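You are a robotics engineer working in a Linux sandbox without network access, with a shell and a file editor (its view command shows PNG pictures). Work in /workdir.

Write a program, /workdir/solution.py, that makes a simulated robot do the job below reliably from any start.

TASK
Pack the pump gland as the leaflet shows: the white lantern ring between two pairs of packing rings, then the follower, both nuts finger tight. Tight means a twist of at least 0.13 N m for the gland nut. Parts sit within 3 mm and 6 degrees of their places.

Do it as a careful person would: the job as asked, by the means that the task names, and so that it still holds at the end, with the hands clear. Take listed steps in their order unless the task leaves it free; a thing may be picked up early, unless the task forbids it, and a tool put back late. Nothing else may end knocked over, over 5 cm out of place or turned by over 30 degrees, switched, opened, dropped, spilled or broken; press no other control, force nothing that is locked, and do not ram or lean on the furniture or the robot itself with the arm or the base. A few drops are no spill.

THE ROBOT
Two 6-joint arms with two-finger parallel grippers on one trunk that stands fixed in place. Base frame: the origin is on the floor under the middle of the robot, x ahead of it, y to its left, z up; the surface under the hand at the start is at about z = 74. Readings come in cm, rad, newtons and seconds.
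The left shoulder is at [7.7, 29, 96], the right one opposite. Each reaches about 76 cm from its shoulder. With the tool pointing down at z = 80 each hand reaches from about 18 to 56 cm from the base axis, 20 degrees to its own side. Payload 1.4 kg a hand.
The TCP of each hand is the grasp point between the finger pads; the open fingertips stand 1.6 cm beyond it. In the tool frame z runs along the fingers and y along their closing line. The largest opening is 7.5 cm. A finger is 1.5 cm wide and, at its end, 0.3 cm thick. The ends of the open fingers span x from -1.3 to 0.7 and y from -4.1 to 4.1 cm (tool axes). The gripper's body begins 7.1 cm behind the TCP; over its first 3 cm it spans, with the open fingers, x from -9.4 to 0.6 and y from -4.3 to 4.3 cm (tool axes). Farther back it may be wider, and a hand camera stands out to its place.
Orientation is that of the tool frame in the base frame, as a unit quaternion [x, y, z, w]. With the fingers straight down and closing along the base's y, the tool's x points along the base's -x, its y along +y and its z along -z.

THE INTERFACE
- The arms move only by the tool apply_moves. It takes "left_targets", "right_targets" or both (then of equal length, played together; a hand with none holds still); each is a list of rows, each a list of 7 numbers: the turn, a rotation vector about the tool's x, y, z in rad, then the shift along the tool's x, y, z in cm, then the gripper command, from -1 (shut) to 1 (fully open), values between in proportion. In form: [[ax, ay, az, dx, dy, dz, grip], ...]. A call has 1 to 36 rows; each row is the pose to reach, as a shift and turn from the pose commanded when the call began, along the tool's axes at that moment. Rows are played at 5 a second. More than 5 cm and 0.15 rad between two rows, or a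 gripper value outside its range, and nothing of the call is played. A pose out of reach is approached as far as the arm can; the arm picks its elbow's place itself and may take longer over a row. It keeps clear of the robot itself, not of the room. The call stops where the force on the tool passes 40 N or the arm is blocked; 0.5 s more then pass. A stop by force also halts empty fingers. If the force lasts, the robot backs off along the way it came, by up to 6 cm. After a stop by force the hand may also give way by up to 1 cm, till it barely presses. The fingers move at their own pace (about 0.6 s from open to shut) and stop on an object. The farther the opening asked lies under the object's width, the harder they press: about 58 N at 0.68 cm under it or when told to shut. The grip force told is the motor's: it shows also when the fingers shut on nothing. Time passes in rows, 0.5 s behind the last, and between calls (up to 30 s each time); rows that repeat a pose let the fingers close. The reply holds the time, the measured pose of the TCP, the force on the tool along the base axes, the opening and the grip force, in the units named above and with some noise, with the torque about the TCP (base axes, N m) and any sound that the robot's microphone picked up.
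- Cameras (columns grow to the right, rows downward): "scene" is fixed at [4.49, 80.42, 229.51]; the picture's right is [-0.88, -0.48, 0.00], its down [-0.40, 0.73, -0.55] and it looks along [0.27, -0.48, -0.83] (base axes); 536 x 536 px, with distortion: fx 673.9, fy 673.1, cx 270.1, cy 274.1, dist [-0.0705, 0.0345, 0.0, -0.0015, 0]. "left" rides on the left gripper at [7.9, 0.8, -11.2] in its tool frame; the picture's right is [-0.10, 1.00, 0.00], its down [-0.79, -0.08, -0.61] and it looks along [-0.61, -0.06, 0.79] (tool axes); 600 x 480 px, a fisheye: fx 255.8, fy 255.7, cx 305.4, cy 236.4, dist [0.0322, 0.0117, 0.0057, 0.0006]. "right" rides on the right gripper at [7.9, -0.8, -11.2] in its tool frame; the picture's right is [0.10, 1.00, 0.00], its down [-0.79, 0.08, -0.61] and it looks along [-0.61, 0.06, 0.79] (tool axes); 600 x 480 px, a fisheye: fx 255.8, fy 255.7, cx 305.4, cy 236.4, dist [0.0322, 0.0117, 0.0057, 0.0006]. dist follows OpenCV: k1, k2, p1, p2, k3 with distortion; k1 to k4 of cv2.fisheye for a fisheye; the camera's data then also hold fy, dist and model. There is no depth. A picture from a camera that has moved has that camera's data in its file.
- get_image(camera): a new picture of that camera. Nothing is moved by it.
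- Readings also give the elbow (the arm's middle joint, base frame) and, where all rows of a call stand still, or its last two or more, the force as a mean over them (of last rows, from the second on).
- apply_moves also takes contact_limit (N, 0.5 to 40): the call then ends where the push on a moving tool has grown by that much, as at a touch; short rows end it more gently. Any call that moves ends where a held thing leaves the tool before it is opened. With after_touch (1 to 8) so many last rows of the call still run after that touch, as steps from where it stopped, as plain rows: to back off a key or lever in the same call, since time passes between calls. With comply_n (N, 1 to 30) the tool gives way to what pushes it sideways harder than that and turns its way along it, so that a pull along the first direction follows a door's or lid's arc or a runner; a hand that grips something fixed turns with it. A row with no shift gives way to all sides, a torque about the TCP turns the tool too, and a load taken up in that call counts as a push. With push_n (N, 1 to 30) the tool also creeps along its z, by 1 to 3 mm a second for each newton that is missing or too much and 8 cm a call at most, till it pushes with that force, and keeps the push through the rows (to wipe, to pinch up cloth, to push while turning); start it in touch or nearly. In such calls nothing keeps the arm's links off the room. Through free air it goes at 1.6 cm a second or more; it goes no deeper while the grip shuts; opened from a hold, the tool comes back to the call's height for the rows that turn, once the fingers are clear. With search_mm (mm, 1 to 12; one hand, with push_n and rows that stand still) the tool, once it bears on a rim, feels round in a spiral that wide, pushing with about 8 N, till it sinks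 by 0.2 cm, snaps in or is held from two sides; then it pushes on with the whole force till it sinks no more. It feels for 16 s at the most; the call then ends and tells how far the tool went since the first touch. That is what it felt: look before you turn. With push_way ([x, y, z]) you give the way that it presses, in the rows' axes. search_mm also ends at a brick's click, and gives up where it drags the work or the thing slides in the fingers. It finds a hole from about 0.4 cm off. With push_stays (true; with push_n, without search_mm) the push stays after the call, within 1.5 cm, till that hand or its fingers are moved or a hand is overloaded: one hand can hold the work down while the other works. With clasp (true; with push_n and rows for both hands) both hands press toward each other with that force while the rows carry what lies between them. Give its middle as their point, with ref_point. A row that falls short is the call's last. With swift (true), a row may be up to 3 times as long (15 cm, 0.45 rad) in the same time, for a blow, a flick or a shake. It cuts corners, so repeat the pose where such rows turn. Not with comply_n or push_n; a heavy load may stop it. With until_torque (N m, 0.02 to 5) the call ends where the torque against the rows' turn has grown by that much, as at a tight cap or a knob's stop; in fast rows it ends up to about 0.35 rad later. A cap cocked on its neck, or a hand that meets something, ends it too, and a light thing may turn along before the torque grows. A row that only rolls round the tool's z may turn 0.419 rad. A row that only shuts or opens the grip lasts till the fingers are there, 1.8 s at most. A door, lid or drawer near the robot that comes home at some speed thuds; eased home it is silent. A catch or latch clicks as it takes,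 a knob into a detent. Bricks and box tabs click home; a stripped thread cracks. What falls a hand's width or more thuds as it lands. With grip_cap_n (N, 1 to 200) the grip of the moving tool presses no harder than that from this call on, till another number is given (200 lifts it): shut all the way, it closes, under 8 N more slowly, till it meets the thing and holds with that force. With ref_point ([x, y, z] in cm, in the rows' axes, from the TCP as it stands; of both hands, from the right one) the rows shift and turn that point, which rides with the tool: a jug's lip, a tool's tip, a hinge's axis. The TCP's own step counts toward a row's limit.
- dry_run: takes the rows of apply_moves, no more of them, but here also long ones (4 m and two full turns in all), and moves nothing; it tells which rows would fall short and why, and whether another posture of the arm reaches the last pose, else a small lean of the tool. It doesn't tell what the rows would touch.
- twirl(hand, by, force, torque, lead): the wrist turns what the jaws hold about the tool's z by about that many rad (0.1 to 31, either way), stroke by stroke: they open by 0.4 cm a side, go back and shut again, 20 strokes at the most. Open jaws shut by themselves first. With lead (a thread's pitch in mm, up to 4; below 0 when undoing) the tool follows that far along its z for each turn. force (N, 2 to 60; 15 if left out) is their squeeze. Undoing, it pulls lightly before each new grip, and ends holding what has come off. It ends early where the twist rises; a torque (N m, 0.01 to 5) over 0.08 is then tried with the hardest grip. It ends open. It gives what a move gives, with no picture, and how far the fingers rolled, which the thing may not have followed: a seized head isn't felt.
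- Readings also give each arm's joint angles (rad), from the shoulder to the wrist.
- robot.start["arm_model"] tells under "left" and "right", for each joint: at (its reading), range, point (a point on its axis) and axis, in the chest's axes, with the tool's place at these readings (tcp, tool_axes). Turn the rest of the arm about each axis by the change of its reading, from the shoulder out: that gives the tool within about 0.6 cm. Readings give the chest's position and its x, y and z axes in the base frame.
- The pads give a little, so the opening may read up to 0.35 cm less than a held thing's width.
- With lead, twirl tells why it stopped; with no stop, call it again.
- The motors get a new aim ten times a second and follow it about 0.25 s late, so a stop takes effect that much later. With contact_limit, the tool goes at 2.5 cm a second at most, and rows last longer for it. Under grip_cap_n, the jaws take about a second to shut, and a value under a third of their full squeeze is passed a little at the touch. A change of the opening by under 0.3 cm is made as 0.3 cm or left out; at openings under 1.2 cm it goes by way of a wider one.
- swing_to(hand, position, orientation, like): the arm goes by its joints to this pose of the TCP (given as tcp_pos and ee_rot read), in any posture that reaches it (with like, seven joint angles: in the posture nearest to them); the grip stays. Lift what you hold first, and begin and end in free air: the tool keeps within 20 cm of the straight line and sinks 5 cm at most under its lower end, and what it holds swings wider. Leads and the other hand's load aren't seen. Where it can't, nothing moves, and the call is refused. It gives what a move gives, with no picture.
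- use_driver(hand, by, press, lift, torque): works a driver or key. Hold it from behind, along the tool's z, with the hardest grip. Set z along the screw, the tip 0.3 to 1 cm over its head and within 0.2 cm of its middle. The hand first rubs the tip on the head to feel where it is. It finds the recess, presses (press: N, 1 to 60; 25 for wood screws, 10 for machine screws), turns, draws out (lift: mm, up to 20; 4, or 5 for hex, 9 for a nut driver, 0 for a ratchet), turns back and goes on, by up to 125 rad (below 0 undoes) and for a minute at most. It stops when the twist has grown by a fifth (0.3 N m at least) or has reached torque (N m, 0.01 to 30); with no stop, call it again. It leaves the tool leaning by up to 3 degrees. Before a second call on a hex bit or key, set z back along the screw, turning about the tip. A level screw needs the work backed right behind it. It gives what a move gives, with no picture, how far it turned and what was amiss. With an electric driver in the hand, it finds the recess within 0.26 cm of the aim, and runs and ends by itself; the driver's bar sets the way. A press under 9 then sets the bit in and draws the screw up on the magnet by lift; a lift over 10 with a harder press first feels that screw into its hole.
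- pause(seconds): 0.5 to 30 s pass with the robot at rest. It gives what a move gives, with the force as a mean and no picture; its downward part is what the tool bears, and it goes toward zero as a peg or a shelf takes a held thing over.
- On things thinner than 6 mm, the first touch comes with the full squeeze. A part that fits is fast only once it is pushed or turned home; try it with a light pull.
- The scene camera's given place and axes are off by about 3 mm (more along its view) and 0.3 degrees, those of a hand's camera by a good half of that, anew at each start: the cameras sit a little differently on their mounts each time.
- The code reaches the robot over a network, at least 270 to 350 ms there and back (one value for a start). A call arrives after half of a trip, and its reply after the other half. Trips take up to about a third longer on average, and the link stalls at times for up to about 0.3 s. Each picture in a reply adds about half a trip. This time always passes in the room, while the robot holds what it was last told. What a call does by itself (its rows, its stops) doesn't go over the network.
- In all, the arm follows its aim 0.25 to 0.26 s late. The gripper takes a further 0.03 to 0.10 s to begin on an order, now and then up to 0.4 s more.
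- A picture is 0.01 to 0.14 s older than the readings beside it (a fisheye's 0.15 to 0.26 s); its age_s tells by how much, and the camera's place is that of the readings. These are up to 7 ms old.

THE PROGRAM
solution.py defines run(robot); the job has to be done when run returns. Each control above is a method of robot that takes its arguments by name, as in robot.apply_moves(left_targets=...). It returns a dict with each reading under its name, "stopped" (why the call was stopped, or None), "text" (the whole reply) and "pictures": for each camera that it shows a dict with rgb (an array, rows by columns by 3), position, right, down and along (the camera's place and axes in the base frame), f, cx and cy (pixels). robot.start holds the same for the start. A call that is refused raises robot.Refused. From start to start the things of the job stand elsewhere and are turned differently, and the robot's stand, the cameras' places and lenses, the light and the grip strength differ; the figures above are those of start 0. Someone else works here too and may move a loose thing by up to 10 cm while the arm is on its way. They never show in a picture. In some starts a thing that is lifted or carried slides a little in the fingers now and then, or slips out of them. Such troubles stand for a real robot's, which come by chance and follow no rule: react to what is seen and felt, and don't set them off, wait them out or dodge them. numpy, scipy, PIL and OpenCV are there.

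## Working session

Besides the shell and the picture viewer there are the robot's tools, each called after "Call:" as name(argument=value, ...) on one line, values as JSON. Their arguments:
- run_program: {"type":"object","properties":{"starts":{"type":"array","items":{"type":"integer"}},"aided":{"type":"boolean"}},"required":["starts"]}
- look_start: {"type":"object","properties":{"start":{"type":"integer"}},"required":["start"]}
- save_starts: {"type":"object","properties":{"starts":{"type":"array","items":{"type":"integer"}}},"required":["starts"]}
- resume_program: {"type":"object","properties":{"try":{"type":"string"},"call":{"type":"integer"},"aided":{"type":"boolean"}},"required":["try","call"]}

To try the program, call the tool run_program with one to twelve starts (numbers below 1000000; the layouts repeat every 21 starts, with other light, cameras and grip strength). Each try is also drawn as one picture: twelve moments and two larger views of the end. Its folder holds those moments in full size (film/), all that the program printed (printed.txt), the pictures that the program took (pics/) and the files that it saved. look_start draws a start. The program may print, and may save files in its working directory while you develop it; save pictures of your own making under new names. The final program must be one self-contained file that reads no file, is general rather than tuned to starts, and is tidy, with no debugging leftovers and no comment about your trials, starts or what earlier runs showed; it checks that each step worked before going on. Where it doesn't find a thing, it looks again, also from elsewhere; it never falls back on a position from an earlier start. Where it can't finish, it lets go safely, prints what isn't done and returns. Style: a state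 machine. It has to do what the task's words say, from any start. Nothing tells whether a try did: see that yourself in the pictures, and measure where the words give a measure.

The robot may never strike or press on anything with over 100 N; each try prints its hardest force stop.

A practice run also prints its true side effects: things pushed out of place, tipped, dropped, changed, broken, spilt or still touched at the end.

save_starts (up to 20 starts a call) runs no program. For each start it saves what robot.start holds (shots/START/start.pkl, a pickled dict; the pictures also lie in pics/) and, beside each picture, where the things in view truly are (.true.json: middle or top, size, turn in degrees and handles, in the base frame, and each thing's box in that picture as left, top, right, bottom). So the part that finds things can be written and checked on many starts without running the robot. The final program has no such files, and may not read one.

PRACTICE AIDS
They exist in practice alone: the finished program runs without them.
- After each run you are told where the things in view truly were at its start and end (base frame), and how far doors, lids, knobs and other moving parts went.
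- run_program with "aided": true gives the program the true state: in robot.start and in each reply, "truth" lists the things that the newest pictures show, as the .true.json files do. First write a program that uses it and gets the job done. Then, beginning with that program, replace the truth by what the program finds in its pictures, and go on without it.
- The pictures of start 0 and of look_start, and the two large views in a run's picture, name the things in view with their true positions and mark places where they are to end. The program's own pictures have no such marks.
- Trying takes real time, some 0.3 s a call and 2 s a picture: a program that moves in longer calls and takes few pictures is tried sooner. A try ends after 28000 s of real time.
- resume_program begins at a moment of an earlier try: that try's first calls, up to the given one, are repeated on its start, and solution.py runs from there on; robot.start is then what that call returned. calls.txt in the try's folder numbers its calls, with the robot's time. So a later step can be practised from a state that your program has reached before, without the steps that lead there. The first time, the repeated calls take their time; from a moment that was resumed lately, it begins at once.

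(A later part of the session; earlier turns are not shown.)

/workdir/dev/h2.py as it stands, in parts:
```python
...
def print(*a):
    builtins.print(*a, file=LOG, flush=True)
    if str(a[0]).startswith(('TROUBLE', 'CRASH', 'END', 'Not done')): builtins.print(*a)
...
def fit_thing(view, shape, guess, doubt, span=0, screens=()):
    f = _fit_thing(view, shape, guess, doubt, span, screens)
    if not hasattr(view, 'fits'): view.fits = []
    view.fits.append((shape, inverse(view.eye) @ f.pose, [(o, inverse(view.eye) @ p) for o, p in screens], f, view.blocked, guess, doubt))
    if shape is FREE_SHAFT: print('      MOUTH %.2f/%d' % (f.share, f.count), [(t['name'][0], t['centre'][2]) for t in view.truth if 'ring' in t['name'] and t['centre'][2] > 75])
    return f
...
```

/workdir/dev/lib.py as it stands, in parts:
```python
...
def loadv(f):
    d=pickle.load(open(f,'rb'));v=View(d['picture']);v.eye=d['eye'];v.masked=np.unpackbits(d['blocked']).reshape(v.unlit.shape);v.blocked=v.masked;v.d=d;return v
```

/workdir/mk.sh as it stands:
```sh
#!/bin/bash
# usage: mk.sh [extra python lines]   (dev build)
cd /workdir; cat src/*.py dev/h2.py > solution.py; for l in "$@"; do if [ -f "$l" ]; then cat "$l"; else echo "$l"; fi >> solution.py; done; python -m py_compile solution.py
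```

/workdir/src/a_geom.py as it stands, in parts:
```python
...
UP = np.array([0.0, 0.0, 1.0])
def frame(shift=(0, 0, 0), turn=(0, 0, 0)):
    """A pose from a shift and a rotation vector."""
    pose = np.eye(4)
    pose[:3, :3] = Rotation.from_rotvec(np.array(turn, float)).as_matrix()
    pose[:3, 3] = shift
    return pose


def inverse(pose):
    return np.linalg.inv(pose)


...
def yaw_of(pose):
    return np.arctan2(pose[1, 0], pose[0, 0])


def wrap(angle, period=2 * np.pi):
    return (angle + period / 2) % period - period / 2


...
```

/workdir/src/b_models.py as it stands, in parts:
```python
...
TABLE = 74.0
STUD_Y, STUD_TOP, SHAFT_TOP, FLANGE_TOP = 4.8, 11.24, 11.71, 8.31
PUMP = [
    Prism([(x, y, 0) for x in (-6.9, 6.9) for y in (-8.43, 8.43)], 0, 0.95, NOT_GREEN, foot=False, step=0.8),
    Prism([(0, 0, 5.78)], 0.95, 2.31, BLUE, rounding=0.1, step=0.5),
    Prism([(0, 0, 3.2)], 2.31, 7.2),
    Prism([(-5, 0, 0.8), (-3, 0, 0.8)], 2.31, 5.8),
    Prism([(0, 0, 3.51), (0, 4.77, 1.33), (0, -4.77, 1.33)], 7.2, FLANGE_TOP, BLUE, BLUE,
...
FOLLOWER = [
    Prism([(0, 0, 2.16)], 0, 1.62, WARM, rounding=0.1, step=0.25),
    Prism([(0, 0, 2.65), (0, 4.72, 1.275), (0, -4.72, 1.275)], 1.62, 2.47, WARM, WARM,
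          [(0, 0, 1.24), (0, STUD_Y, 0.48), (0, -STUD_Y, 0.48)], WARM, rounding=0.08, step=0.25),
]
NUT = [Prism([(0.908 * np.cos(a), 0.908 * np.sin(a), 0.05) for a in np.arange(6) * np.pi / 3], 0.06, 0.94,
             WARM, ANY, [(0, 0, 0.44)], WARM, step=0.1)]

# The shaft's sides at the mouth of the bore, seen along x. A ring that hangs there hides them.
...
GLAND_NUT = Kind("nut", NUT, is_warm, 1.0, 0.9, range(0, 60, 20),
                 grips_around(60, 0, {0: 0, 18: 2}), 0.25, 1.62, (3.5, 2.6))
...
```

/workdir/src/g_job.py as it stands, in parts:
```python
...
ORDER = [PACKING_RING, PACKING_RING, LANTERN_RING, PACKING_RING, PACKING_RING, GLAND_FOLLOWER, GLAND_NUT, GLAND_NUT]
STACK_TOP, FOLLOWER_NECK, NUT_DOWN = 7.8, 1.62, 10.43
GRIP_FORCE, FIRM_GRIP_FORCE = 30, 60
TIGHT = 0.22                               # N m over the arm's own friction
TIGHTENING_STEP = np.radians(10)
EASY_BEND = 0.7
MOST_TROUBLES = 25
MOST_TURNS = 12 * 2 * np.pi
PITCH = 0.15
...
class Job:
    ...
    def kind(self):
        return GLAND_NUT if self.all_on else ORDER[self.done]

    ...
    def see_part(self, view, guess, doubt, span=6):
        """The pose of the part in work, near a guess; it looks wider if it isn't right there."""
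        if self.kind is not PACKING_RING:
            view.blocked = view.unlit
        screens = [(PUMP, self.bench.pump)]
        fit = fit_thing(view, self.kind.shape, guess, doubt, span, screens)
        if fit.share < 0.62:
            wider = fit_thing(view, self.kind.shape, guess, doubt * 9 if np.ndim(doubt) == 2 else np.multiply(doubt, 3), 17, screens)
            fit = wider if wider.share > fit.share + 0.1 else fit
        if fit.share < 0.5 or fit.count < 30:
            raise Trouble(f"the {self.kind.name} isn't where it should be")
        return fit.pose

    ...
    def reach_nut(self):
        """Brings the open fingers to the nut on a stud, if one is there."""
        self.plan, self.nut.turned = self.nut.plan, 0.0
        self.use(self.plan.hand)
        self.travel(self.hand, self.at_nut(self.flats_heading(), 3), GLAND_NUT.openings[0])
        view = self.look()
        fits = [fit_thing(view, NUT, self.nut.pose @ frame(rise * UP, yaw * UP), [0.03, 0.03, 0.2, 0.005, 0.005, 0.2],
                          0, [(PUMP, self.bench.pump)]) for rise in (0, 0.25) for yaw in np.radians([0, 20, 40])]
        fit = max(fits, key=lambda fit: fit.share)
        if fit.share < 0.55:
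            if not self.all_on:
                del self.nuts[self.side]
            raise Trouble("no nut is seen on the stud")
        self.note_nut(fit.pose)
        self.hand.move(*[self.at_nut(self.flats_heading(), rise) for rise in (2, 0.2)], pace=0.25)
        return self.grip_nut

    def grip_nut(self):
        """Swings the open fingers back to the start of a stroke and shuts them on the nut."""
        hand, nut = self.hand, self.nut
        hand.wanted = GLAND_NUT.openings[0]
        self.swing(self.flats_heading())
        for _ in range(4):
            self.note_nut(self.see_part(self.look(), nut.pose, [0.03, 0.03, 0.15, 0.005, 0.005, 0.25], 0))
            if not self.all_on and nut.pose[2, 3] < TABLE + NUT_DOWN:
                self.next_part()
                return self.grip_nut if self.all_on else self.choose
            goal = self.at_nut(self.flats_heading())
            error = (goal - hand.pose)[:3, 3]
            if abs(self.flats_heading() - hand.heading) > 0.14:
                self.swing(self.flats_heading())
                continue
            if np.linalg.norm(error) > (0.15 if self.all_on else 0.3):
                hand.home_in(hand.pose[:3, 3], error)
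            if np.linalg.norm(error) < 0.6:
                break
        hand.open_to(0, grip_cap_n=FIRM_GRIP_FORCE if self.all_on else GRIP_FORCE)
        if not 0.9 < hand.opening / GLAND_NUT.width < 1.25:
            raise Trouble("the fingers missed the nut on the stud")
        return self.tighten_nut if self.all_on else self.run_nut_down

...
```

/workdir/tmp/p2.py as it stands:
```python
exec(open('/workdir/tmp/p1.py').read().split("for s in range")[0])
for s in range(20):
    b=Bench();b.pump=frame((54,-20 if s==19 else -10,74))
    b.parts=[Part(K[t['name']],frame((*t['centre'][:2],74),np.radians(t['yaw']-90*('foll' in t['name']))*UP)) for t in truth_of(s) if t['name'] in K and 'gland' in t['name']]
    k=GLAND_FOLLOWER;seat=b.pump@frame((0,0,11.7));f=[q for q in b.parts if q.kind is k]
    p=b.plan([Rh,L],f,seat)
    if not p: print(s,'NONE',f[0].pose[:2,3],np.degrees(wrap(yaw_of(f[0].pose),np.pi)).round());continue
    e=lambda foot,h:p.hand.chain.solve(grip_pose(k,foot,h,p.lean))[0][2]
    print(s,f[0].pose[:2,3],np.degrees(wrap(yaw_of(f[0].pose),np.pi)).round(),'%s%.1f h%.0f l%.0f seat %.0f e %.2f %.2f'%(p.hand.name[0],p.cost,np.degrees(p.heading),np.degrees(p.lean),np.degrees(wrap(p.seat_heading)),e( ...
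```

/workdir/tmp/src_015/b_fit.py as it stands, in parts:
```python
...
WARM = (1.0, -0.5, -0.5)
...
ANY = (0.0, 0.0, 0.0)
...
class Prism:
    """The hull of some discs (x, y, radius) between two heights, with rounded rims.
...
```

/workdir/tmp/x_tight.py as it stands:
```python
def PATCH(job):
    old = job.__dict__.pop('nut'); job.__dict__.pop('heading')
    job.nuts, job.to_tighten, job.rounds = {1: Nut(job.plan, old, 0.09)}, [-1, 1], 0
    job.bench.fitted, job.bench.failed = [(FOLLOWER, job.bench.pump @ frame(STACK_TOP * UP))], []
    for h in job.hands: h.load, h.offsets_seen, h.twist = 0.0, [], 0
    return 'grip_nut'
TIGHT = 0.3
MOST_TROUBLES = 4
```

View /workdir/tmp/a.jpg

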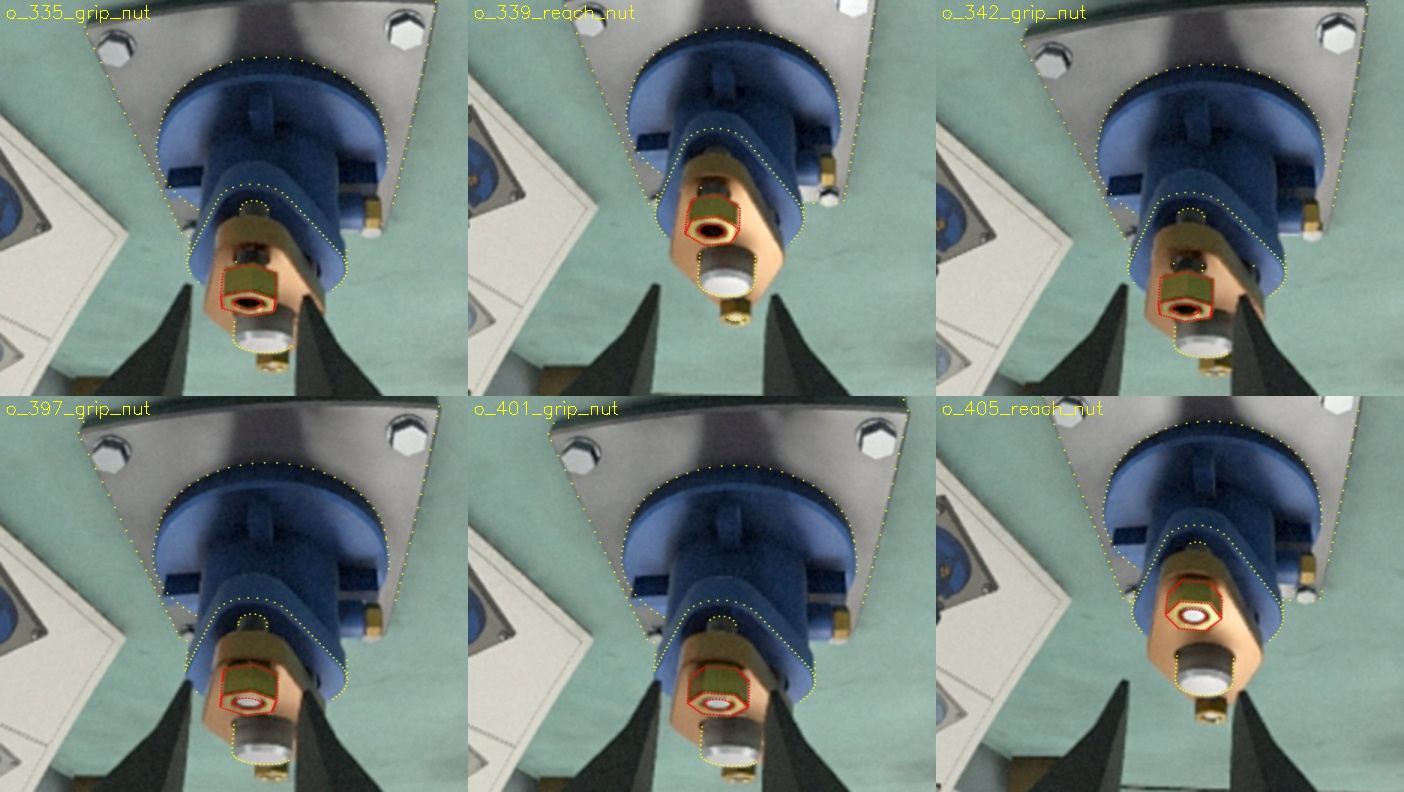

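```bash
cd /workdir; cat > tmp/n1.py <<'E'
exec(open('/workdir/dev/lib.py').read())
hexa=[(0.908 * np.cos(a), 0.908 * np.sin(a), 0.05) for a in np.arange(6) * np.pi / 3]
V={'warm':NUT,'any':[Prism(hexa,0.06,0.94,ANY,ANY,step=0.1)],'anyW':[Prism(hexa,0.06,0.94,ANY,ANY,[(0,0,.44)],WARM,step=0.1)],
   'anyWnf':[Prism(hexa,0.06,0.94,ANY,ANY,[(0,0,.44)],WARM,step=0.1,foot=False)]}
fs=[f for f in sorted(glob.glob('runs/015_start1/v_2[3-7]*.pkl'))+sorted(glob.glob('runs/015_start19/v_2[2-7]*.pkl'))+sorted(glob.glob('runs/017_start1/v_*.pkl'))[:22]+sorted(glob.glob('runs/018_start1/v_*.pkl'))]
R={}
rng=np.random.default_rng(0)
for f in fs:
    v=loadv(f);e=v.d['extra']
    if v.d['state'] not in('turn_nut','grip_nut','reach_nut') or e['opening']<2: continue
    pump=e['pump'];T=v.d['truth'];side=1 if e['done']==6 else -1
    nuts=[t for t in T if 'nut' in t['name'] and t['centre'][2]>80]
    nut=[t for t in nuts if (t['centre'][1]-pump[1,3])*side>0]
    if not nut: continue
    nut=nut[0]
    scr=[(FOLLOWER,pump@frame((0,0,7.8)))]
    ns=[(NUT,pump@frame((0,4.8*side,nut['centre'][2]-74.5)))]
    fit=fit_thing(v,PUMP,pump,[.3,.3,.3,.008,.008,.008],9,scr+ns)
    v.eye=pump@inverse(fit.pose)@v.eye
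    for k,s in V.items():
      for dz,dy in ((.06,4),(-.06,-4)):
        g=pump@frame((0,4.8*side,nut['centre'][2]-74.5+dz),np.radians(nut['yaw']+dy)*UP)
        r=fit_thing(v,s,g,[0.03,0.03,0.15,0.005,0.005,0.25],0,[(PUMP,pump)]);P=inverse(pump)@r.pose
        R.setdefault((f[5:8] if side>0 else 'near',k),[]).append((r.share,r.count,P[2,3]-(nut['centre'][2]-74.5),np.degrees(wrap(yaw_of(P)-np.radians(nut['yaw']),np.pi/3))))
      if side>0:
        R.setdefault(('bare',k),[]).append((max(fit_thing(v,s,pump@frame((0,-4.8,z),y*UP),[0.03,0.03,0.2,0.005,0.005,0.2],0,[(PUMP,pump)]).share for z in (10.4,10.7,11,11.25) for y in (0,.35,.7)),0,0,0))
for k,a in sorted(R.items()):
    a=np.array(a);print(k,len(a),'share min %.2f mean %.2f max %.2f  n min %d  dz %.3f+-%.3f yaw %.1f+-%.1f max %.1f'%(a[:,0].min(),a[:,0].mean(),a[:,0].max(),a[:,1].min(),a[:,2].mean(),a[:,2].std(),a[:,3].mean(),a[:,3].std(),abs(a[:,3]).max()))
E
python tmp/n1.py; grep "part 0" runs/018_start1/dev.txt | tail -8 | cut -c1-150
```

```text
('015', 'any') 42 share min 0.70 mean 0.80 max 0.91  n min 73  dz -0.016+-0.034 yaw -0.5+-1.8 max 3.8
('015', 'anyW') 42 share min 0.73 mean 0.81 max 0.87  n min 100  dz -0.027+-0.030 yaw -0.3+-2.0 max 4.0
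('015', 'anyWnf') 42 share min 0.73 mean 0.78 max 0.85  n min 100  dz -0.011+-0.029 yaw -0.8+-2.0 max 4.4
('015', 'warm') 42 share min 0.73 mean 0.80 max 0.86  n min 100  dz -0.015+-0.028 yaw 0.3+-1.2 max 2.4
('017', 'any') 20 share min 0.78 mean 0.90 max 1.00  n min 51  dz 0.009+-0.022 yaw -0.5+-2.1 max 4.7
('017', 'anyW') 20 share min 0.70 mean 0.86 max 0.98  n min 61  dz 0.002+-0.025 yaw -0.2+-2.2 max 4.9
('017', 'anyWnf') 20 share min 0.70 mean 0.86 max 0.98  n min 61  dz 0.002+-0.025 yaw -0.3+-2.3 max 4.9
('017', 'warm') 20 share min 0.81 mean 0.90 max 1.00  n min 61  dz 0.002+-0.024 yaw 0.2+-1.0 max 2.7
('018', 'any') 10 share min 0.82 mean 0.86 max 0.90  n min 71  dz 0.012+-0.019 yaw -1.4+-0.6 max 2.3
('018', 'anyW') 10 share min 0.75 mean 0.77 max 0.85  n min 97  dz 0.001+-0.020 yaw -1.3+-0.6 max 2.2
('018', 'anyWnf') 10 share min 0.73 mean 0.76 max 0.85  n min 97  dz 0.001+-0.020 yaw -1.5+-0.6 max 2.4
('018', 'warm') 10 share min 0.80 mean 0.85 max 0.90  n min 94  dz 0.004+-0.022 yaw -0.1+-0.8 max 1.9
('bare', 'any') 36 share min 0.19 mean 0.24 max 0.35  n min 0  dz 0.000+-0.000 yaw 0.0+-0.0 max 0.0
('bare', 'anyW') 36 share min 0.15 mean 0.20 max 0.28  n min 0  dz 0.000+-0.000 yaw 0.0+-0.0 max 0.0
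('bare', 'anyWnf') 36 share min 0.14 mean 0.20 max 0.29  n min 0  dz 0.000+-0.000 yaw 0.0+-0.0 max 0.0
('bare', 'warm') 36 share min 0.09 mean 0.15 max 0.28  n min 0  dz 0.000+-0.000 yaw 0.0+-0.0 max 0.0
('near', 'any') 42 share min 0.50 mean 0.79 max 0.89  n min 90  dz 0.072+-0.047 yaw -1.5+-0.9 max 4.7
('near', 'anyW') 42 share min 0.74 mean 0.83 max 0.88  n min 120  dz 0.065+-0.038 yaw -1.4+-0.7 max 3.1
('near', 'anyWnf') 42 share min 0.79 mean 0.87 max 0.93  n min 100  dz 0.079+-0.038 yaw -1.5+-0.9 max 3.3
('near', 'warm') 42 share min 0.41 mean 0.53 max 0.60  n min 120  dz 0.084+-0.040 yaw -0.5+-2.1 max 5.2
      part 0.56/120 [ 0.04 -4.74 10.73] tilt [-0.   0.2] yaw -98.6 inhand [0.82 0.02 1.99] TRUE [54.0, -14.8, 85.2] 18.0 0
      part 0.47/129 [-0.03 -4.81 10.74] tilt [0.1 0.1] yaw -80.1 inhand [0.81 0.21 1.89] TRUE [54.0, -14.8, 85.1] -102.0 0
      part 0.54/128 [-0.   -4.8  10.65] tilt [ 0.1 -0. ] yaw -44.3 inhand [ 0.66 -0.12  2.01] TRUE [54.0, -14.8, 85.1] 138.0 0
      part 0.50/120 [ 0.05 -4.76 10.59] tilt [ 0.2 -0. ] yaw -97.9 inhand [ 0.61 -0.01  1.79] TRUE [54.0, -14.8, 85.0] 18.0 0
      part 0.45/120 [ 0.04 -4.76 10.53] tilt [ 0.2 -0. ] yaw -96.2 inhand [ 0.63 -0.07  1.89] TRUE [54.0, -14.8, 85.0] -103.0 0
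      part 0.48/128 [ 0.02 -4.81 10.51] tilt [ 0.1 -0. ] yaw -43.4 inhand [ 0.69 -0.09  1.93] TRUE [54.0, -14.8, 84.9] 138.0 0
      part 0.55/128 [ 0.01 -4.8  10.47] tilt [-0.  0.] yaw -43.8 inhand [0.78 0.02 1.84] TRUE [54.0, -14.8, 84.9] 18.0 0
      part 0.48/128 [-0.03 -4.79 10.44] tilt [-0.   0.1] yaw -68.6 inhand [0.72 0.11 1.87] TRUE [54.0, -14.8, 84.8] -70.0 0
```

```bash
cd /workdir; python - <<'E'
def sub(f,a,b):
    s=open(f).read(); assert s.count(a)==1,(f,a,s.count(a)); open(f,'w').write(s.replace(a,b))
sub('src/b_models.py',"""NUT = [Prism([(0.908 * np.cos(a), 0.908 * np.sin(a), 0.05) for a in np.arange(6) * np.pi / 3], 0.06, 0.94,
             WARM, ANY, [(0, 0, 0.44)], WARM, step=0.1)]
""","""HEXAGON = [(0.908 * np.cos(a), 0.908 * np.sin(a), 0.05) for a in np.arange(6) * np.pi / 3]
NUT, NUT_OVER_FOLLOWER = ([Prism(HEXAGON, 0.06, 0.94, mix, ANY, [(0, 0, 0.44)], WARM, step=0.1)] for mix in (WARM, ANY))
""")
f='src/g_job.py'
sub(f,"""        screens = [(PUMP, self.bench.pump)]
        fit = fit_thing(view, self.kind.shape, guess, doubt, span, screens)
        if fit.share < 0.62:
            wider = fit_thing(view, self.kind.shape, guess,""","""        shape = NUT_OVER_FOLLOWER if self.kind is GLAND_NUT and guess[2, 3] > TABLE + FLANGE_TOP else self.kind.shape
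        screens = [(PUMP, self.bench.pump)]
        fit = fit_thing(view, shape, guess, doubt, span, screens)
        if fit.share < 0.62:
            wider = fit_thing(view, shape, guess,""")
sub(f,"""        fits = [fit_thing(view, NUT, self.nut.pose @ frame(rise * UP, yaw * UP), [0.03, 0.03, 0.2, 0.005, 0.005, 0.2],
                          0, [(PUMP, self.bench.pump)]) for rise in (0, 0.25) for yaw in np.radians([0, 20, 40])]
""","""        guesses = [self.nut.pose @ frame(rise * UP, yaw * UP) for rise in (0, 0.25) for yaw in np.radians([0, 20, 40])]
        fits = [fit_thing(view, NUT_OVER_FOLLOWER, guess, ON_STUD, 0, [(PUMP, self.bench.pump)]) for guess in guesses]
""")
sub(f,"if fit.share < 0.55:\n            if not self.all_on","if fit.share < 0.5:\n            if not self.all_on")
sub(f,"nut.pose, [0.03, 0.03, 0.15, 0.005, 0.005, 0.25], 0))","nut.pose, ON_STUD, 0))")
sub(f,"EASY_BEND = 0.7\n","EASY_BEND = 0.7\nON_STUD = [0.03, 0.03, 0.15, 0.005, 0.005, 0.25]     # how well the pose of a nut on its stud is known\n")
sub(f,"NUT_DOWN = 7.8, 1.62, 10.43","NUT_DOWN = 7.8, 1.62, 10.46")
E
./mk.sh tmp/x_tight.py "RESUME='/workdir/runs/015_start1/s_272_turn_nut.pkl'"
```

```text
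(no output)
```

Call:
resume_program(try="015_start1", call=272, aided=true)

```text
start 1: the program ran to its end; ended at 977 s after 171 calls; force stops 0; side effects: none; picture: runs/019_start1/film.png
truly, at the start (base frame, cm): packing ring middle [46.4, 2.6, 74.5], turned -64.0 degrees; packing ring middle [43.0, 10.2, 74.5], turned -92.0 degrees; lantern ring middle [57.3, 14.7, 74.7], turned -71.0 degrees; packing ring middle [64.5, 12.5, 74.5], turned -74.0 degrees; packing ring middle [49.1, 21.6, 74.5], turned -57.0 degrees; gland follower middle [58.0, -32.4, 75.3], turned -116.0 degrees; gland nut middle [45.9, -23.5, 74.5], turned -65.0 degrees; gland nut middle [40.0, -39.8, 74.5], turned -52.0 degrees
truly, at the end (base frame, cm): gland follower middle [54.0, -10.0, 83.1], turned -90.0 degrees; gland nut middle [54.0, -14.8, 84.8], turned -112.0 degrees; gland nut middle [54.0, -5.2, 84.9], turned 128.0 degrees
END done 8 t 977.1 pump (array([54.06, -9.63]), np.float64(0.7))
```

```bash
cd /workdir; sed -n '/done 8/,$p' runs/019_start1/dev.txt | grep -v "^      want" | sed 's/ off \[[^]]*\]//; s/jump.*corner/c/' | cut -c1-150; grep -B3 "run_nut_down" runs/019_start1/dev.txt | grep -c .;  grep -A1 "== run_nut_down done 7" runs/019_start1/dev.txt | grep -o "T \[[^]]*\]" | tr '\n' ' '
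```

```text
== grip_nut done 8 call 375 t 850
   #376 t852 r rows 4 F [10.7, 0.4, -0.6] T [0.05, 0.1, 0.05] w 3.52 0.0  
   @377 pump 0.76/192 c [-0.29 -5.03 10.56]
      part 0.80/128 [-0.   -4.8  10.41] tilt [ 0. -0.] yaw -45.6 inhand [ 0.6  -0.23  1.87] TRUE [54.0, -14.8, 84.9] 18.0 0
   #378 t854 r rows 4 F [3.3, 0.2, 0.4] T [-0.01, 0.08, 0.04] w 3.52 0.1  
   #379 t856 r rows 2 F [2.5, -0.7, 0.6] T [0.0, 0.07, 0.0] w 1.61 52.1  
== tighten_nut done 8 call 379 t 856
   #380 t858 r rows 5 F [8.9, 0.7, -0.9] T [0.08, -0.04, 0.11] w 1.58 52.3  
   #381 t859 r rows 5 F [7.8, 0.5, -0.5] T [-0.01, -0.14, 0.08] w 1.58 52.3  
   #382 t861 r rows 5 F [7.5, 0.7, -0.2] T [0.07, 0.02, 0.11] w 1.58 52.2  
   #383 t863 r rows 5 F [8.6, 0.4, -1.4] T [-0.11, 0.11, 0.14] w 1.58 52.0  
   #384 t865 r rows 5 F [9.1, 0.9, -1.6] T [0.04, 0.01, 0.09] w 1.58 52.1  
   #385 t867 r rows 5 F [5.5, -0.1, -3.3] T [0.01, -0.05, 0.11] w 1.58 51.9  
   #386 t869 r rows 5 F [-7.9, -4.5, -0.1] T [0.05, -0.14, 0.14] w 1.58 51.7  
   #387 t870 r rows 5 F [-8.0, -4.9, 0.4] T [0.07, -0.06, 0.14] w 1.58 52.1  
   #388 t872 r rows 5 F [-7.9, -3.9, 0.2] T [-0.02, -0.01, 0.17] w 1.58 52.0  
   #389 t874 r rows 5 F [-6.1, -5.1, 0.5] T [0.08, 0.05, 0.26] w 1.58 52.3  
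   #390 t876 r rows 5 F [-7.1, -5.6, -0.6] T [0.1, 0.08, 0.33] w 1.61 51.8  
== grip_nut done 8 call 390 t 876
   #391 t882 r rows 24 F [-10.7, -0.4, -1.4] T [0.0, -0.06, -0.06] w 3.5 0.1  
   @392 pump 0.79/194 c [-0.1  -5.09 10.7 ]
      part 0.84/128 [ 0.01 -4.8  10.42] tilt [0. 0.] yaw -32.8 inhand [ 0.67 -0.09  2.  ] TRUE [54.0, -14.8, 84.8] -91.0 0
   #393 t884 r rows 2 F [-11.7, -0.2, -0.5] T [0.0, -0.04, -0.04] w 1.58 51.8  
== tighten_nut done 8 call 393 t 884
   #394 t886 r rows 5 F [6.8, -1.4, -0.7] T [0.05, -0.01, 0.33] w 1.61 52.6  
   #395 t888 r rows 5 F [8.4, -0.2, -0.4] T [0.0, -0.06, 0.37] w 1.61 51.9  
   #396 t890 r rows 5 F [8.1, -0.7, 0.7] T [-0.06, 0.01, 0.5] w 1.63 51.9  
== leave_nut done 8 call 396 t 890
   #397 t891 r rows 4 F [-10.7, -1.6, 1.6] T [0.03, -0.22, 0.09] w 1.58 52.1  
   #398 t893 r rows 2 F [-8.5, -0.6, -0.4] T [-0.09, -0.08, 0.0] w 3.5 0.1  
== reach_nut done 8 call 398 t 893
   #399 t895 r rows 6 F [-1.5, 0.7, -2.3] T [0.02, -0.08, 0.02] w 3.5 0.1  
   #400 t897 r rows 9 F [0.2, -0.7, 2.0] T [-0.11, 0.11, -0.06] w 3.5 0.1  
   @401 pump 0.76/96 c [-0.3   4.91 13.45]
   #402 t901 r rows 9 F [1.4, -0.2, 3.2] T [-0.11, 0.13, -0.07] w 3.5 0.1  
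== grip_nut done 8 call 402 t 901
   #403 t902 r rows 4 F [7.7, 2.3, -1.0] T [-0.06, -0.01, 0.03] w 3.5 0.0  
   @404 pump 0.75/109 c [-0.18  4.5  10.39]
      part 0.73/98 [ 0.01  4.8  10.46] tilt [0.  0.1] yaw -31.9 inhand [ 0.48 -0.2   1.74] TRUE [54.0, -5.2, 85.0] -93.0 0
   #405 t905 r rows 4 F [1.2, 0.8, -2.3] T [-0.09, 0.0, -0.01] w 3.5 0.1  
   #406 t906 r rows 4 F [8.5, 2.0, -1.8] T [0.01, -0.1, 0.02] w 3.5 0.1  
   #407 t908 r rows 4 F [5.4, 0.7, -1.2] T [-0.04, 0.06, 0.02] w 3.5 0.1  
   #408 t909 r rows 2 F [6.1, 1.6, -0.6] T [0.02, -0.01, 0.01] w 1.61 51.8  
== tighten_nut done 8 call 408 t 909
   #409 t911 r rows 5 F [11.8, 2.4, -0.1] T [-0.02, -0.04, 0.16] w 1.61 52.1  
   #410 t913 r rows 5 F [9.1, 0.5, 0.8] T [-0.01, -0.01, 0.18] w 1.61 52.1  
   #411 t915 r rows 5 F [9.6, 1.1, 0.1] T [-0.03, 0.05, 0.18] w 1.61 51.8  
   #412 t917 r rows 5 F [7.1, 1.7, -0.3] T [-0.01, -0.05, 0.21] w 1.61 51.7  
   #413 t919 r rows 5 F [6.0, 0.8, -0.2] T [0.01, 0.08, 0.22] w 1.61 51.9  
   #414 t920 r rows 5 F [8.9, 1.5, -0.6] T [0.03, 0.08, 0.27] w 1.61 52.0  
   #415 t922 r rows 5 F [-8.9, -6.3, -0.1] T [0.02, -0.08, 0.16] w 1.61 52.6  
   #416 t924 r rows 5 F [-6.9, -5.7, -0.5] T [0.03, -0.03, 0.22] w 1.61 51.9  
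   #417 t926 r rows 5 F [-7.2, -6.7, 0.1] T [0.2, -0.05, 0.32] w 1.61 51.9  
   #418 t928 r rows 5 F [-5.9, -7.4, 0.3] T [0.17, 0.04, 0.33] w 1.61 52.0  
   #419 t930 r rows 5 F [-6.8, -7.2, 0.8] T [0.01, 0.09, 0.28] w 1.61 51.7  
   #420 t932 r rows 5 F [-7.0, -8.8, 0.7] T [0.04, 0.02, 0.33] w 1.61 51.8  
== grip_nut done 8 call 420 t 932
   #421 t938 r rows 24 F [-12.1, -2.1, -1.5] T [-0.07, -0.07, -0.03] w 3.52 0.1  
   @422 pump 0.72/96 c [ 0.03  4.61 11.16]
      part 0.84/100 [ 0.01  4.8  10.41] tilt [0.  0.1] yaw -22.9 inhand [1.11 0.02 2.29] TRUE [54.0, -5.2, 84.9] 156.0 0
   #423 t940 r rows 5 F [-8.1, -1.9, 0.5] T [0.05, 0.07, 0.01] w 3.52 0.1  
   #424 t942 r rows 4 F [5.5, 0.3, -1.2] T [-0.04, 0.06, -0.03] w 3.52 0.0  
   #425 t943 r rows 2 F [4.1, 1.6, -0.2] T [0.08, 0.07, 0.15] w 1.61 51.8  
== tighten_nut done 8 call 425 t 943
   #426 t945 r rows 5 F [10.0, 0.6, 0.9] T [0.04, -0.05, 0.25] w 1.61 52.2  
   #427 t947 r rows 5 F [9.1, 0.6, 0.6] T [-0.01, -0.09, 0.36] w 1.61 51.7  
   #428 t949 r rows 5 F [8.8, 1.1, 0.3] T [-0.03, -0.03, 0.45] w 1.61 52.1  
== leave_nut done 8 call 428 t 949
   #429 t950 r rows 4 F [-10.7, -3.5, 0.5] T [-0.12, -0.19, 0.11] w 1.61 51.6  
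   #430 t952 r rows 2 F [-7.1, -2.2, 0.6] T [-0.11, 0.05, -0.01] w 3.52 0.0  
== reach_nut done 8 call 430 t 952
   #431 t954 r rows 6 F [-0.5, 1.6, -3.3] T [0.07, -0.12, -0.01] w 3.52 0.1  
   #432 t956 r rows 8 F [2.1, 0.5, 2.6] T [0.05, 0.13, -0.03] w 3.52 0.1  
   @433 pump 0.73/183 c [-0.12 -5.6  13.31]
   #434 t960 r rows 10 F [0.7, -0.8, 2.4] T [-0.07, 0.13, -0.06] w 3.52 0.1  
== grip_nut done 8 call 434 t 960
   #435 t962 r rows 4 F [4.1, 1.0, 1.5] T [-0.08, 0.07, -0.08] w 3.52 0.1  
   @436 pump 0.72/186 c [-0.12 -5.01 10.4 ]
      part 0.66/128 [-0.02 -4.8  10.37] tilt [0. 0.] yaw 66.0 inhand [ 0.58 -0.02  1.77] TRUE [54.0, -14.8, 84.8] -111.0 0
   #437 t964 r rows 4 F [4.7, 1.8, -1.8] T [-0.06, -0.04, -0.03] w 3.52 0.1  
   #438 t965 r rows 2 F [5.2, 1.1, 0.2] T [0.08, 0.17, -0.01] w 1.61 51.9  
== tighten_nut done 8 call 438 t 965
   #439 t967 r rows 5 F [10.0, 0.3, -0.1] T [-0.04, 0.09, 0.64] w 1.67 51.6  
== leave_nut done 8 call 439 t 967
   #440 t969 r rows 4 F [-8.2, -1.4, -0.3] T [0.01, -0.02, 0.16] w 1.65 51.6  
   #441 t970 r rows 2 F [-8.2, -0.1, -1.1] T [-0.03, -0.14, 0.05] w 3.54 0.2  
== withdraw done 8 call 441 t 970
   #442 t972 r rows 6 F [-1.0, 0.4, -3.8] T [0.01, -0.09, 0.03] w 3.54 0.1  
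   #443 t977 r rows 20 F [4.8, -1.2, 2.5] T [-0.02, -0.09, 0.04] w 3.54 0.0  
END done 8 t 977.1 pump (array([54.06, -9.63]), np.float64(0.7))
84
T [-0.03, 0.02, 0.09] T [0.05, 0.1, 0.09] T [0.09, 0.01, 0.04] T [-0.02, 0.07, 0.09] T [0.01, 0.08, 0.09] T [0.01, 0.09, 0.06] T [0.0, 0.02, 0.07] T [0.01, 0.04, 0.08] T [0.04, 0.07, 0.08] T [-0.01, 0.03, 0.04] T [0.02, 0.04, 0.09] T [0.0, 0.06, 0.11] T [-0.01, 0.03, 0.1] T [0.0, 0.04, 0.08] 
```

View /workdir/runs/019_start1/film.png

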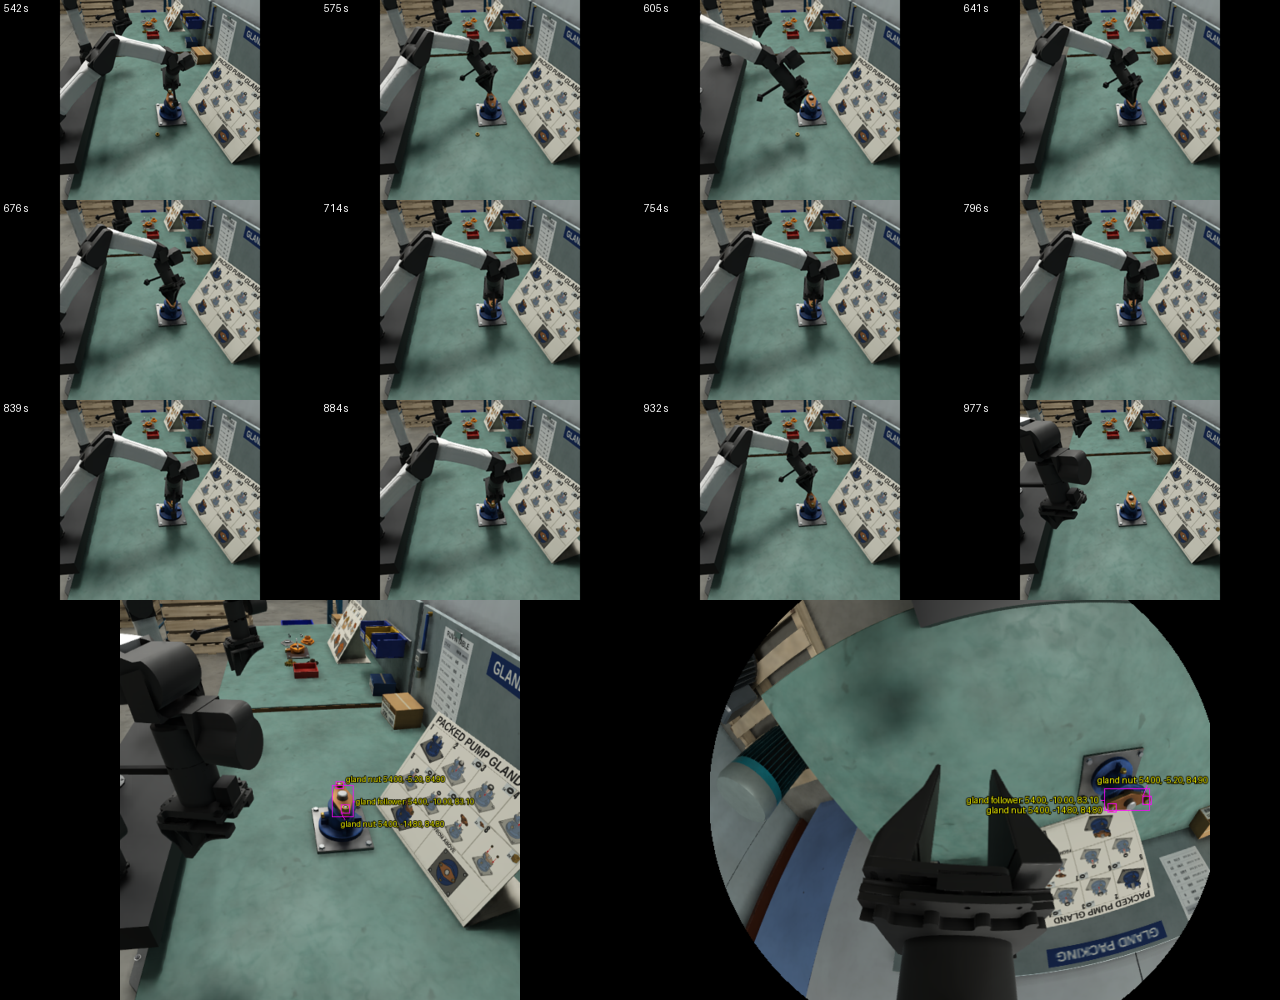

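```bash
cd /workdir; sed -i 's/^TIGHT = 0.22 /TIGHT = 0.26 /; s/TIGHTENING_STEP = np.radians(10)/TIGHTENING_STEP = np.radians(7)/' src/g_job.py; sed -i 's/np.degrees(wrap(p.seat_heading)),/np.degrees(wrap(p.seat_heading or np.nan)),/; s/e(seat\[:3,3\]+UP,p.seat_heading)))/e(seat[:3,3]+UP,p.seat_heading or 0)))/' tmp/p2.py; cat tmp/p1.py; python tmp/p2.py
```

```text
exec(open('/workdir/dev/lib.py').read())
import time
K={'packing ring':PACKING_RING,'lantern ring':LANTERN_RING,'gland follower':GLAND_FOLLOWER,'gland nut':GLAND_NUT}
class R: start=ld(0)
L,Rh=Hand(R,'left'),Hand(R,'right')
for s in range(20):
    b=Bench();b.pump=frame((54,-20.5 if s==19 else -10,74))
    b.parts=[Part(K[t['name']],frame((*t['centre'][:2],74),np.radians(t['yaw']-90*('foll' in t['name']))*UP)) for t in truth_of(s) if t['name'] in K]
    hands=[L,Rh];out=[];t0=time.time()
    for i,k in enumerate([PACKING_RING]*2+[LANTERN_RING]+[PACKING_RING]*2+[GLAND_FOLLOWER]+[GLAND_NUT]*2):
        seat=b.pump@frame((0,[0,0,0,0,0,0,4.8,-4.8][i],11.5))
        p=b.plan(hands,[q for q in b.parts if q.kind is k],seat)
        if not p: out.append('NONE');b.forget([q for q in b.parts if q.kind is k][0]);continue
        t=grip_pose(k,p.part.pose[:3,3],p.heading,p.lean)
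        out.append('%s%.1f h%.0f l%.0f g%.1f e%.1f'%(p.hand.name[0],p.cost,np.degrees(p.heading),np.degrees(p.lean),min(9,b.gap(carry(t,hand_points(p.opening)),p.part)),p.hand.chain.solve(t)[0][2]))
        b.forget(p.part);hands=[p.hand]+[h for h in hands if h is not p.hand]
    print(s,' | '.join(out),'%.0fs'%(time.time()-t0))
0 [ 57.9 -23.3] 9.0 r10.2 h71 l35 seat 73 e 1.16 1.13
1 [ 58.  -32.4] -26.0 r8.1 h49 l35 seat 75 e 1.35 1.11
2 [ 60.2 -34.1] 49.0 r8.6 h-56 l35 seat 75 e 1.17 1.11
3 [ 64.2 -34.6] 7.0 r18.8 h-55 l49 seat nan e 1.13 1.76
4 [ 60.4 -25. ] -9.0 r9.6 h66 l42 seat 75 e 1.11 1.26
5 [ 56.7 -26. ] 48.0 r8.9 h-42 l35 seat 90 e 1.49 0.82
6 [ 65.8 -26.2] 10.0 r23.9 h61 l49 seat nan e 0.76 1.76
7 [ 55.7 -33.2] -13.0 r8.1 h62 l35 seat 75 e 1.32 1.11
8 [ 55.2 -26.3] 3.0 r8.5 h78 l35 seat 75 e 1.24 1.11
9 [ 55.8 -21.9] -18.0 r9.2 h57 l42 seat 75 e 1.62 1.26
10 [ 59.4 -30.5] 29.0 r13.2 h-61 l28 seat 90 e 0.99 0.66
11 [ 58.7 -26.2] -13.0 r8.5 h62 l35 seat 75 e 1.20 1.11
12 [ 64.1 -35.4] 1.0 r15.7 h52 l42 seat 73 e 0.79 1.29
13 [ 59.7 -36.3] 43.0 r8.8 h-62 l35 seat 75 e 1.14 1.11
14 [ 57.4 -34.1] -2.0 r10.0 h60 l35 seat 73 e 1.21 1.13
15 [ 63.3 -23. ] 9.0 r13.9 h60 l42 seat 73 e 0.98 1.29
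16 [ 61.6 -36.8] 47.0 r9.2 h-58 l42 seat 75 e 1.18 1.26
17 [ 57.7 -38.8] 19.0 r9.5 h-71 l42 seat 90 e 1.27 0.94
18 [ 62.6 -29. ] 9.0 r14.5 h60 l42 seat 73 e 0.96 1.29
19 [ 58.9 -41.3] 9.0 r12.7 h-53 l28 seat -73 e 1.13 0.73
```

```bash
cd /workdir; ./mk.sh "MOST_TROUBLES=8"
```

```text
(no output)
```

Call:
run_program(starts=[24,27,31,33], aided=true)

```text
start 24: the program ran to its end; ended at 1294 s after 656 calls; force stops 0; side effects: none; picture: runs/020_start24/film.png
truly, at the start (base frame, cm): packing ring middle [46.0, 3.8, 74.5], turned -67.0 degrees; packing ring middle [43.2, 19.6, 74.5], turned -119.0 degrees; lantern ring middle [56.3, 10.5, 74.7], turned -79.0 degrees; packing ring middle [63.5, 1.7, 74.5], turned -88.0 degrees; packing ring middle [55.8, 20.0, 74.5], turned -61.0 degrees; gland follower middle [64.2, -34.6, 75.3], turned -83.0 degrees; gland nut middle [48.5, -20.6, 74.5], turned -125.0 degrees; gland nut middle [41.2, -35.9, 74.5], turned -62.0 degrees
truly, at the end (base frame, cm): packing ring middle [54.0, -9.9, 81.3], turned -84.0 degrees; gland follower middle [54.0, -10.0, 83.1], turned -91.0 degrees; gland nut middle [54.0, -14.8, 84.8], turned 162.0 degrees; gland nut middle [54.0, -5.2, 84.9], turned 112.0 degrees
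TROUBLE align 5 215 the follower can't be lined up
TROUBLE align 5 247 the follower can't be lined up
TROUBLE align 5 279 the follower can't be lined up
TROUBLE align 5 329 the follower can't be lined up
TROUBLE align 5 361 the follower can't be lined up
END done 8 t 1293.8 pump (array([ 53.74, -10.51]), np.float64(-2.0))

start 27: the program ran to its end; ended at 303 s after 170 calls; force stops 0; side effects: gl follower is still touched; picture: runs/020_start27/film.png
truly, at the start (base frame, cm): packing ring middle [47.7, 7.4, 74.5], turned -102.0 degrees; packing ring middle [41.2, 14.7, 74.5], turned -90.0 degrees; lantern ring middle [64.9, 16.8, 74.7], turned -111.0 degrees; packing ring middle [54.3, 11.1, 74.5], turned -88.0 degrees; packing ring middle [55.9, 23.2, 74.5], turned -75.0 degrees; gland follower middle [65.8, -26.2, 75.3], turned -80.0 degrees; gland nut middle [46.1, -33.6, 74.5], turned -71.0 degrees; gland nut middle [50.9, -34.4, 74.5], turned -101.0 degrees
truly, at the end (base frame, cm): packing ring middle [54.0, -10.0, 81.3], turned -113.0 degrees; gland follower middle [65.9, -26.1, 75.3], turned -102.0 degrees; gland nut middle [46.1, -33.6, 74.5], turned -71.0 degrees; gland nut middle [50.9, -34.4, 74.5], turned -101.0 degrees; leaflet middle [81.7, -1.5, 87.3], turned -91.0 degrees
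TROUBLE grasp 5 170 the follower isn't where it should be
CRASH Traceback (most recent call last):
  File "solution.py", line 1590, in run
    try: state = state()
                 ~~~~~^^
  File "solution.py", line 1245, in align
    self.travel(hand, self.tool_for(top + 2 * UP))
                      ~~~~~~~~~~~~~^^^^^^^^^^^^^^
  File "solution.py", line 1111, in tool_for
    tool = hand_pose((0, 0, 0), self.plan.seat_heading if heading is None else heading, self.plan.lean)
  File "solution.py", line 492, in hand_pose
    return frame(point, heading * UP) @ frame(turn=(0, np.pi - lean, 0))
                        ~~~~~~~~^~~~
TypeError: unsupported operand type(s) for *: 'NoneType' and 'float'

END done 5 t 301.7 pump (array([ 54.02, -10.36]), np.float64(-0.6))

start 31: the program ran to its end; ended at 1145 s after 549 calls; force stops 0; side effects: none; picture: runs/020_start31/film.png
truly, at the start (base frame, cm): packing ring middle [45.5, 2.7, 74.5], turned -65.0 degrees; packing ring middle [53.5, 10.2, 74.5], turned -107.0 degrees; lantern ring middle [58.9, 2.6, 74.7], turned -104.0 degrees; packing ring middle [54.7, 17.0, 74.5], turned -84.0 degrees; packing ring middle [44.9, 17.6, 74.5], turned -110.0 degrees; gland follower middle [59.4, -30.5, 75.3], turned -61.0 degrees; gland nut middle [41.6, -20.4, 74.5], turned -71.0 degrees; gland nut middle [37.0, -35.5, 74.5], turned -116.0 degrees
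truly, at the end (base frame, cm): packing ring middle [54.0, -10.0, 81.3], turned -118.0 degrees; gland follower middle [54.1, -10.0, 83.1], turned 90.0 degrees; gland nut middle [54.0, -14.8, 84.9], turned -63.0 degrees; gland nut middle [54.0, -5.2, 84.9], turned -14.0 degrees
TROUBLE thread_shaft 5 189 the follower didn't go over the shaft
TROUBLE thread_shaft 5 218 the follower didn't go over the shaft
TROUBLE thread_shaft 5 246 the follower didn't go over the shaft
END done 8 t 1144.6 pump (array([53.48, -9.91]), np.float64(-0.5))

start 33: the program ran to its end; ended at 520 s after 290 calls; force stops 0; side effects: none; picture: runs/020_start33/film.png
truly, at the start (base frame, cm): packing ring middle [43.1, 12.0, 74.5], turned -118.0 degrees; packing ring middle [52.9, 16.7, 74.5], turned -80.0 degrees; lantern ring middle [56.0, 7.8, 74.7], turned -57.0 degrees; packing ring middle [63.1, 7.4, 74.5], turned -80.0 degrees; packing ring middle [55.0, 24.3, 74.5], turned -96.0 degrees; gland follower middle [64.1, -35.4, 75.3], turned -89.0 degrees; gland nut middle [51.1, -26.6, 74.5], turned -96.0 degrees; gland nut middle [49.1, -39.8, 74.5], turned -72.0 degrees
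truly, at the end (base frame, cm): lantern ring middle [54.0, -10.0, 79.1], turned -79.0 degrees; packing ring middle [63.1, 7.4, 74.5], turned -80.0 degrees; packing ring middle [55.1, 24.4, 74.5], turned -96.0 degrees; gland follower middle [64.1, -35.4, 75.3], turned -89.0 degrees; gland nut middle [51.1, -26.6, 74.5], turned -96.0 degrees; gland nut middle [49.1, -39.8, 74.5], turned -72.0 degrees
TROUBLE descend 2 77 the lantern ring isn't where it should be
TROUBLE descend 3 135 the fingers don't get round the packing ring
TROUBLE descend 3 161 the fingers don't get round the packing ring
TROUBLE approach 3 165 the left arm was stopped: stopped in row 12 (left hand): the arm was blocked; the commanded pose is now the measured one
TROUBLE descend 3 191 the fingers don't get round the packing ring
TROUBLE descend 3 215 the fingers don't get round the packing ring
TROUBLE descend 3 239 the fingers don't get round the packing ring
TROUBLE descend 3 263 the fingers don't get round the packing ring
TROUBLE descend 3 287 the fingers don't get round the packing ring
Not done: packing ring, packing ring, follower, nut, nut, tightening the nuts
END done 3 t 520.1 pump (array([ 54.23, -10.45]), np.float64(-2.5))
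```

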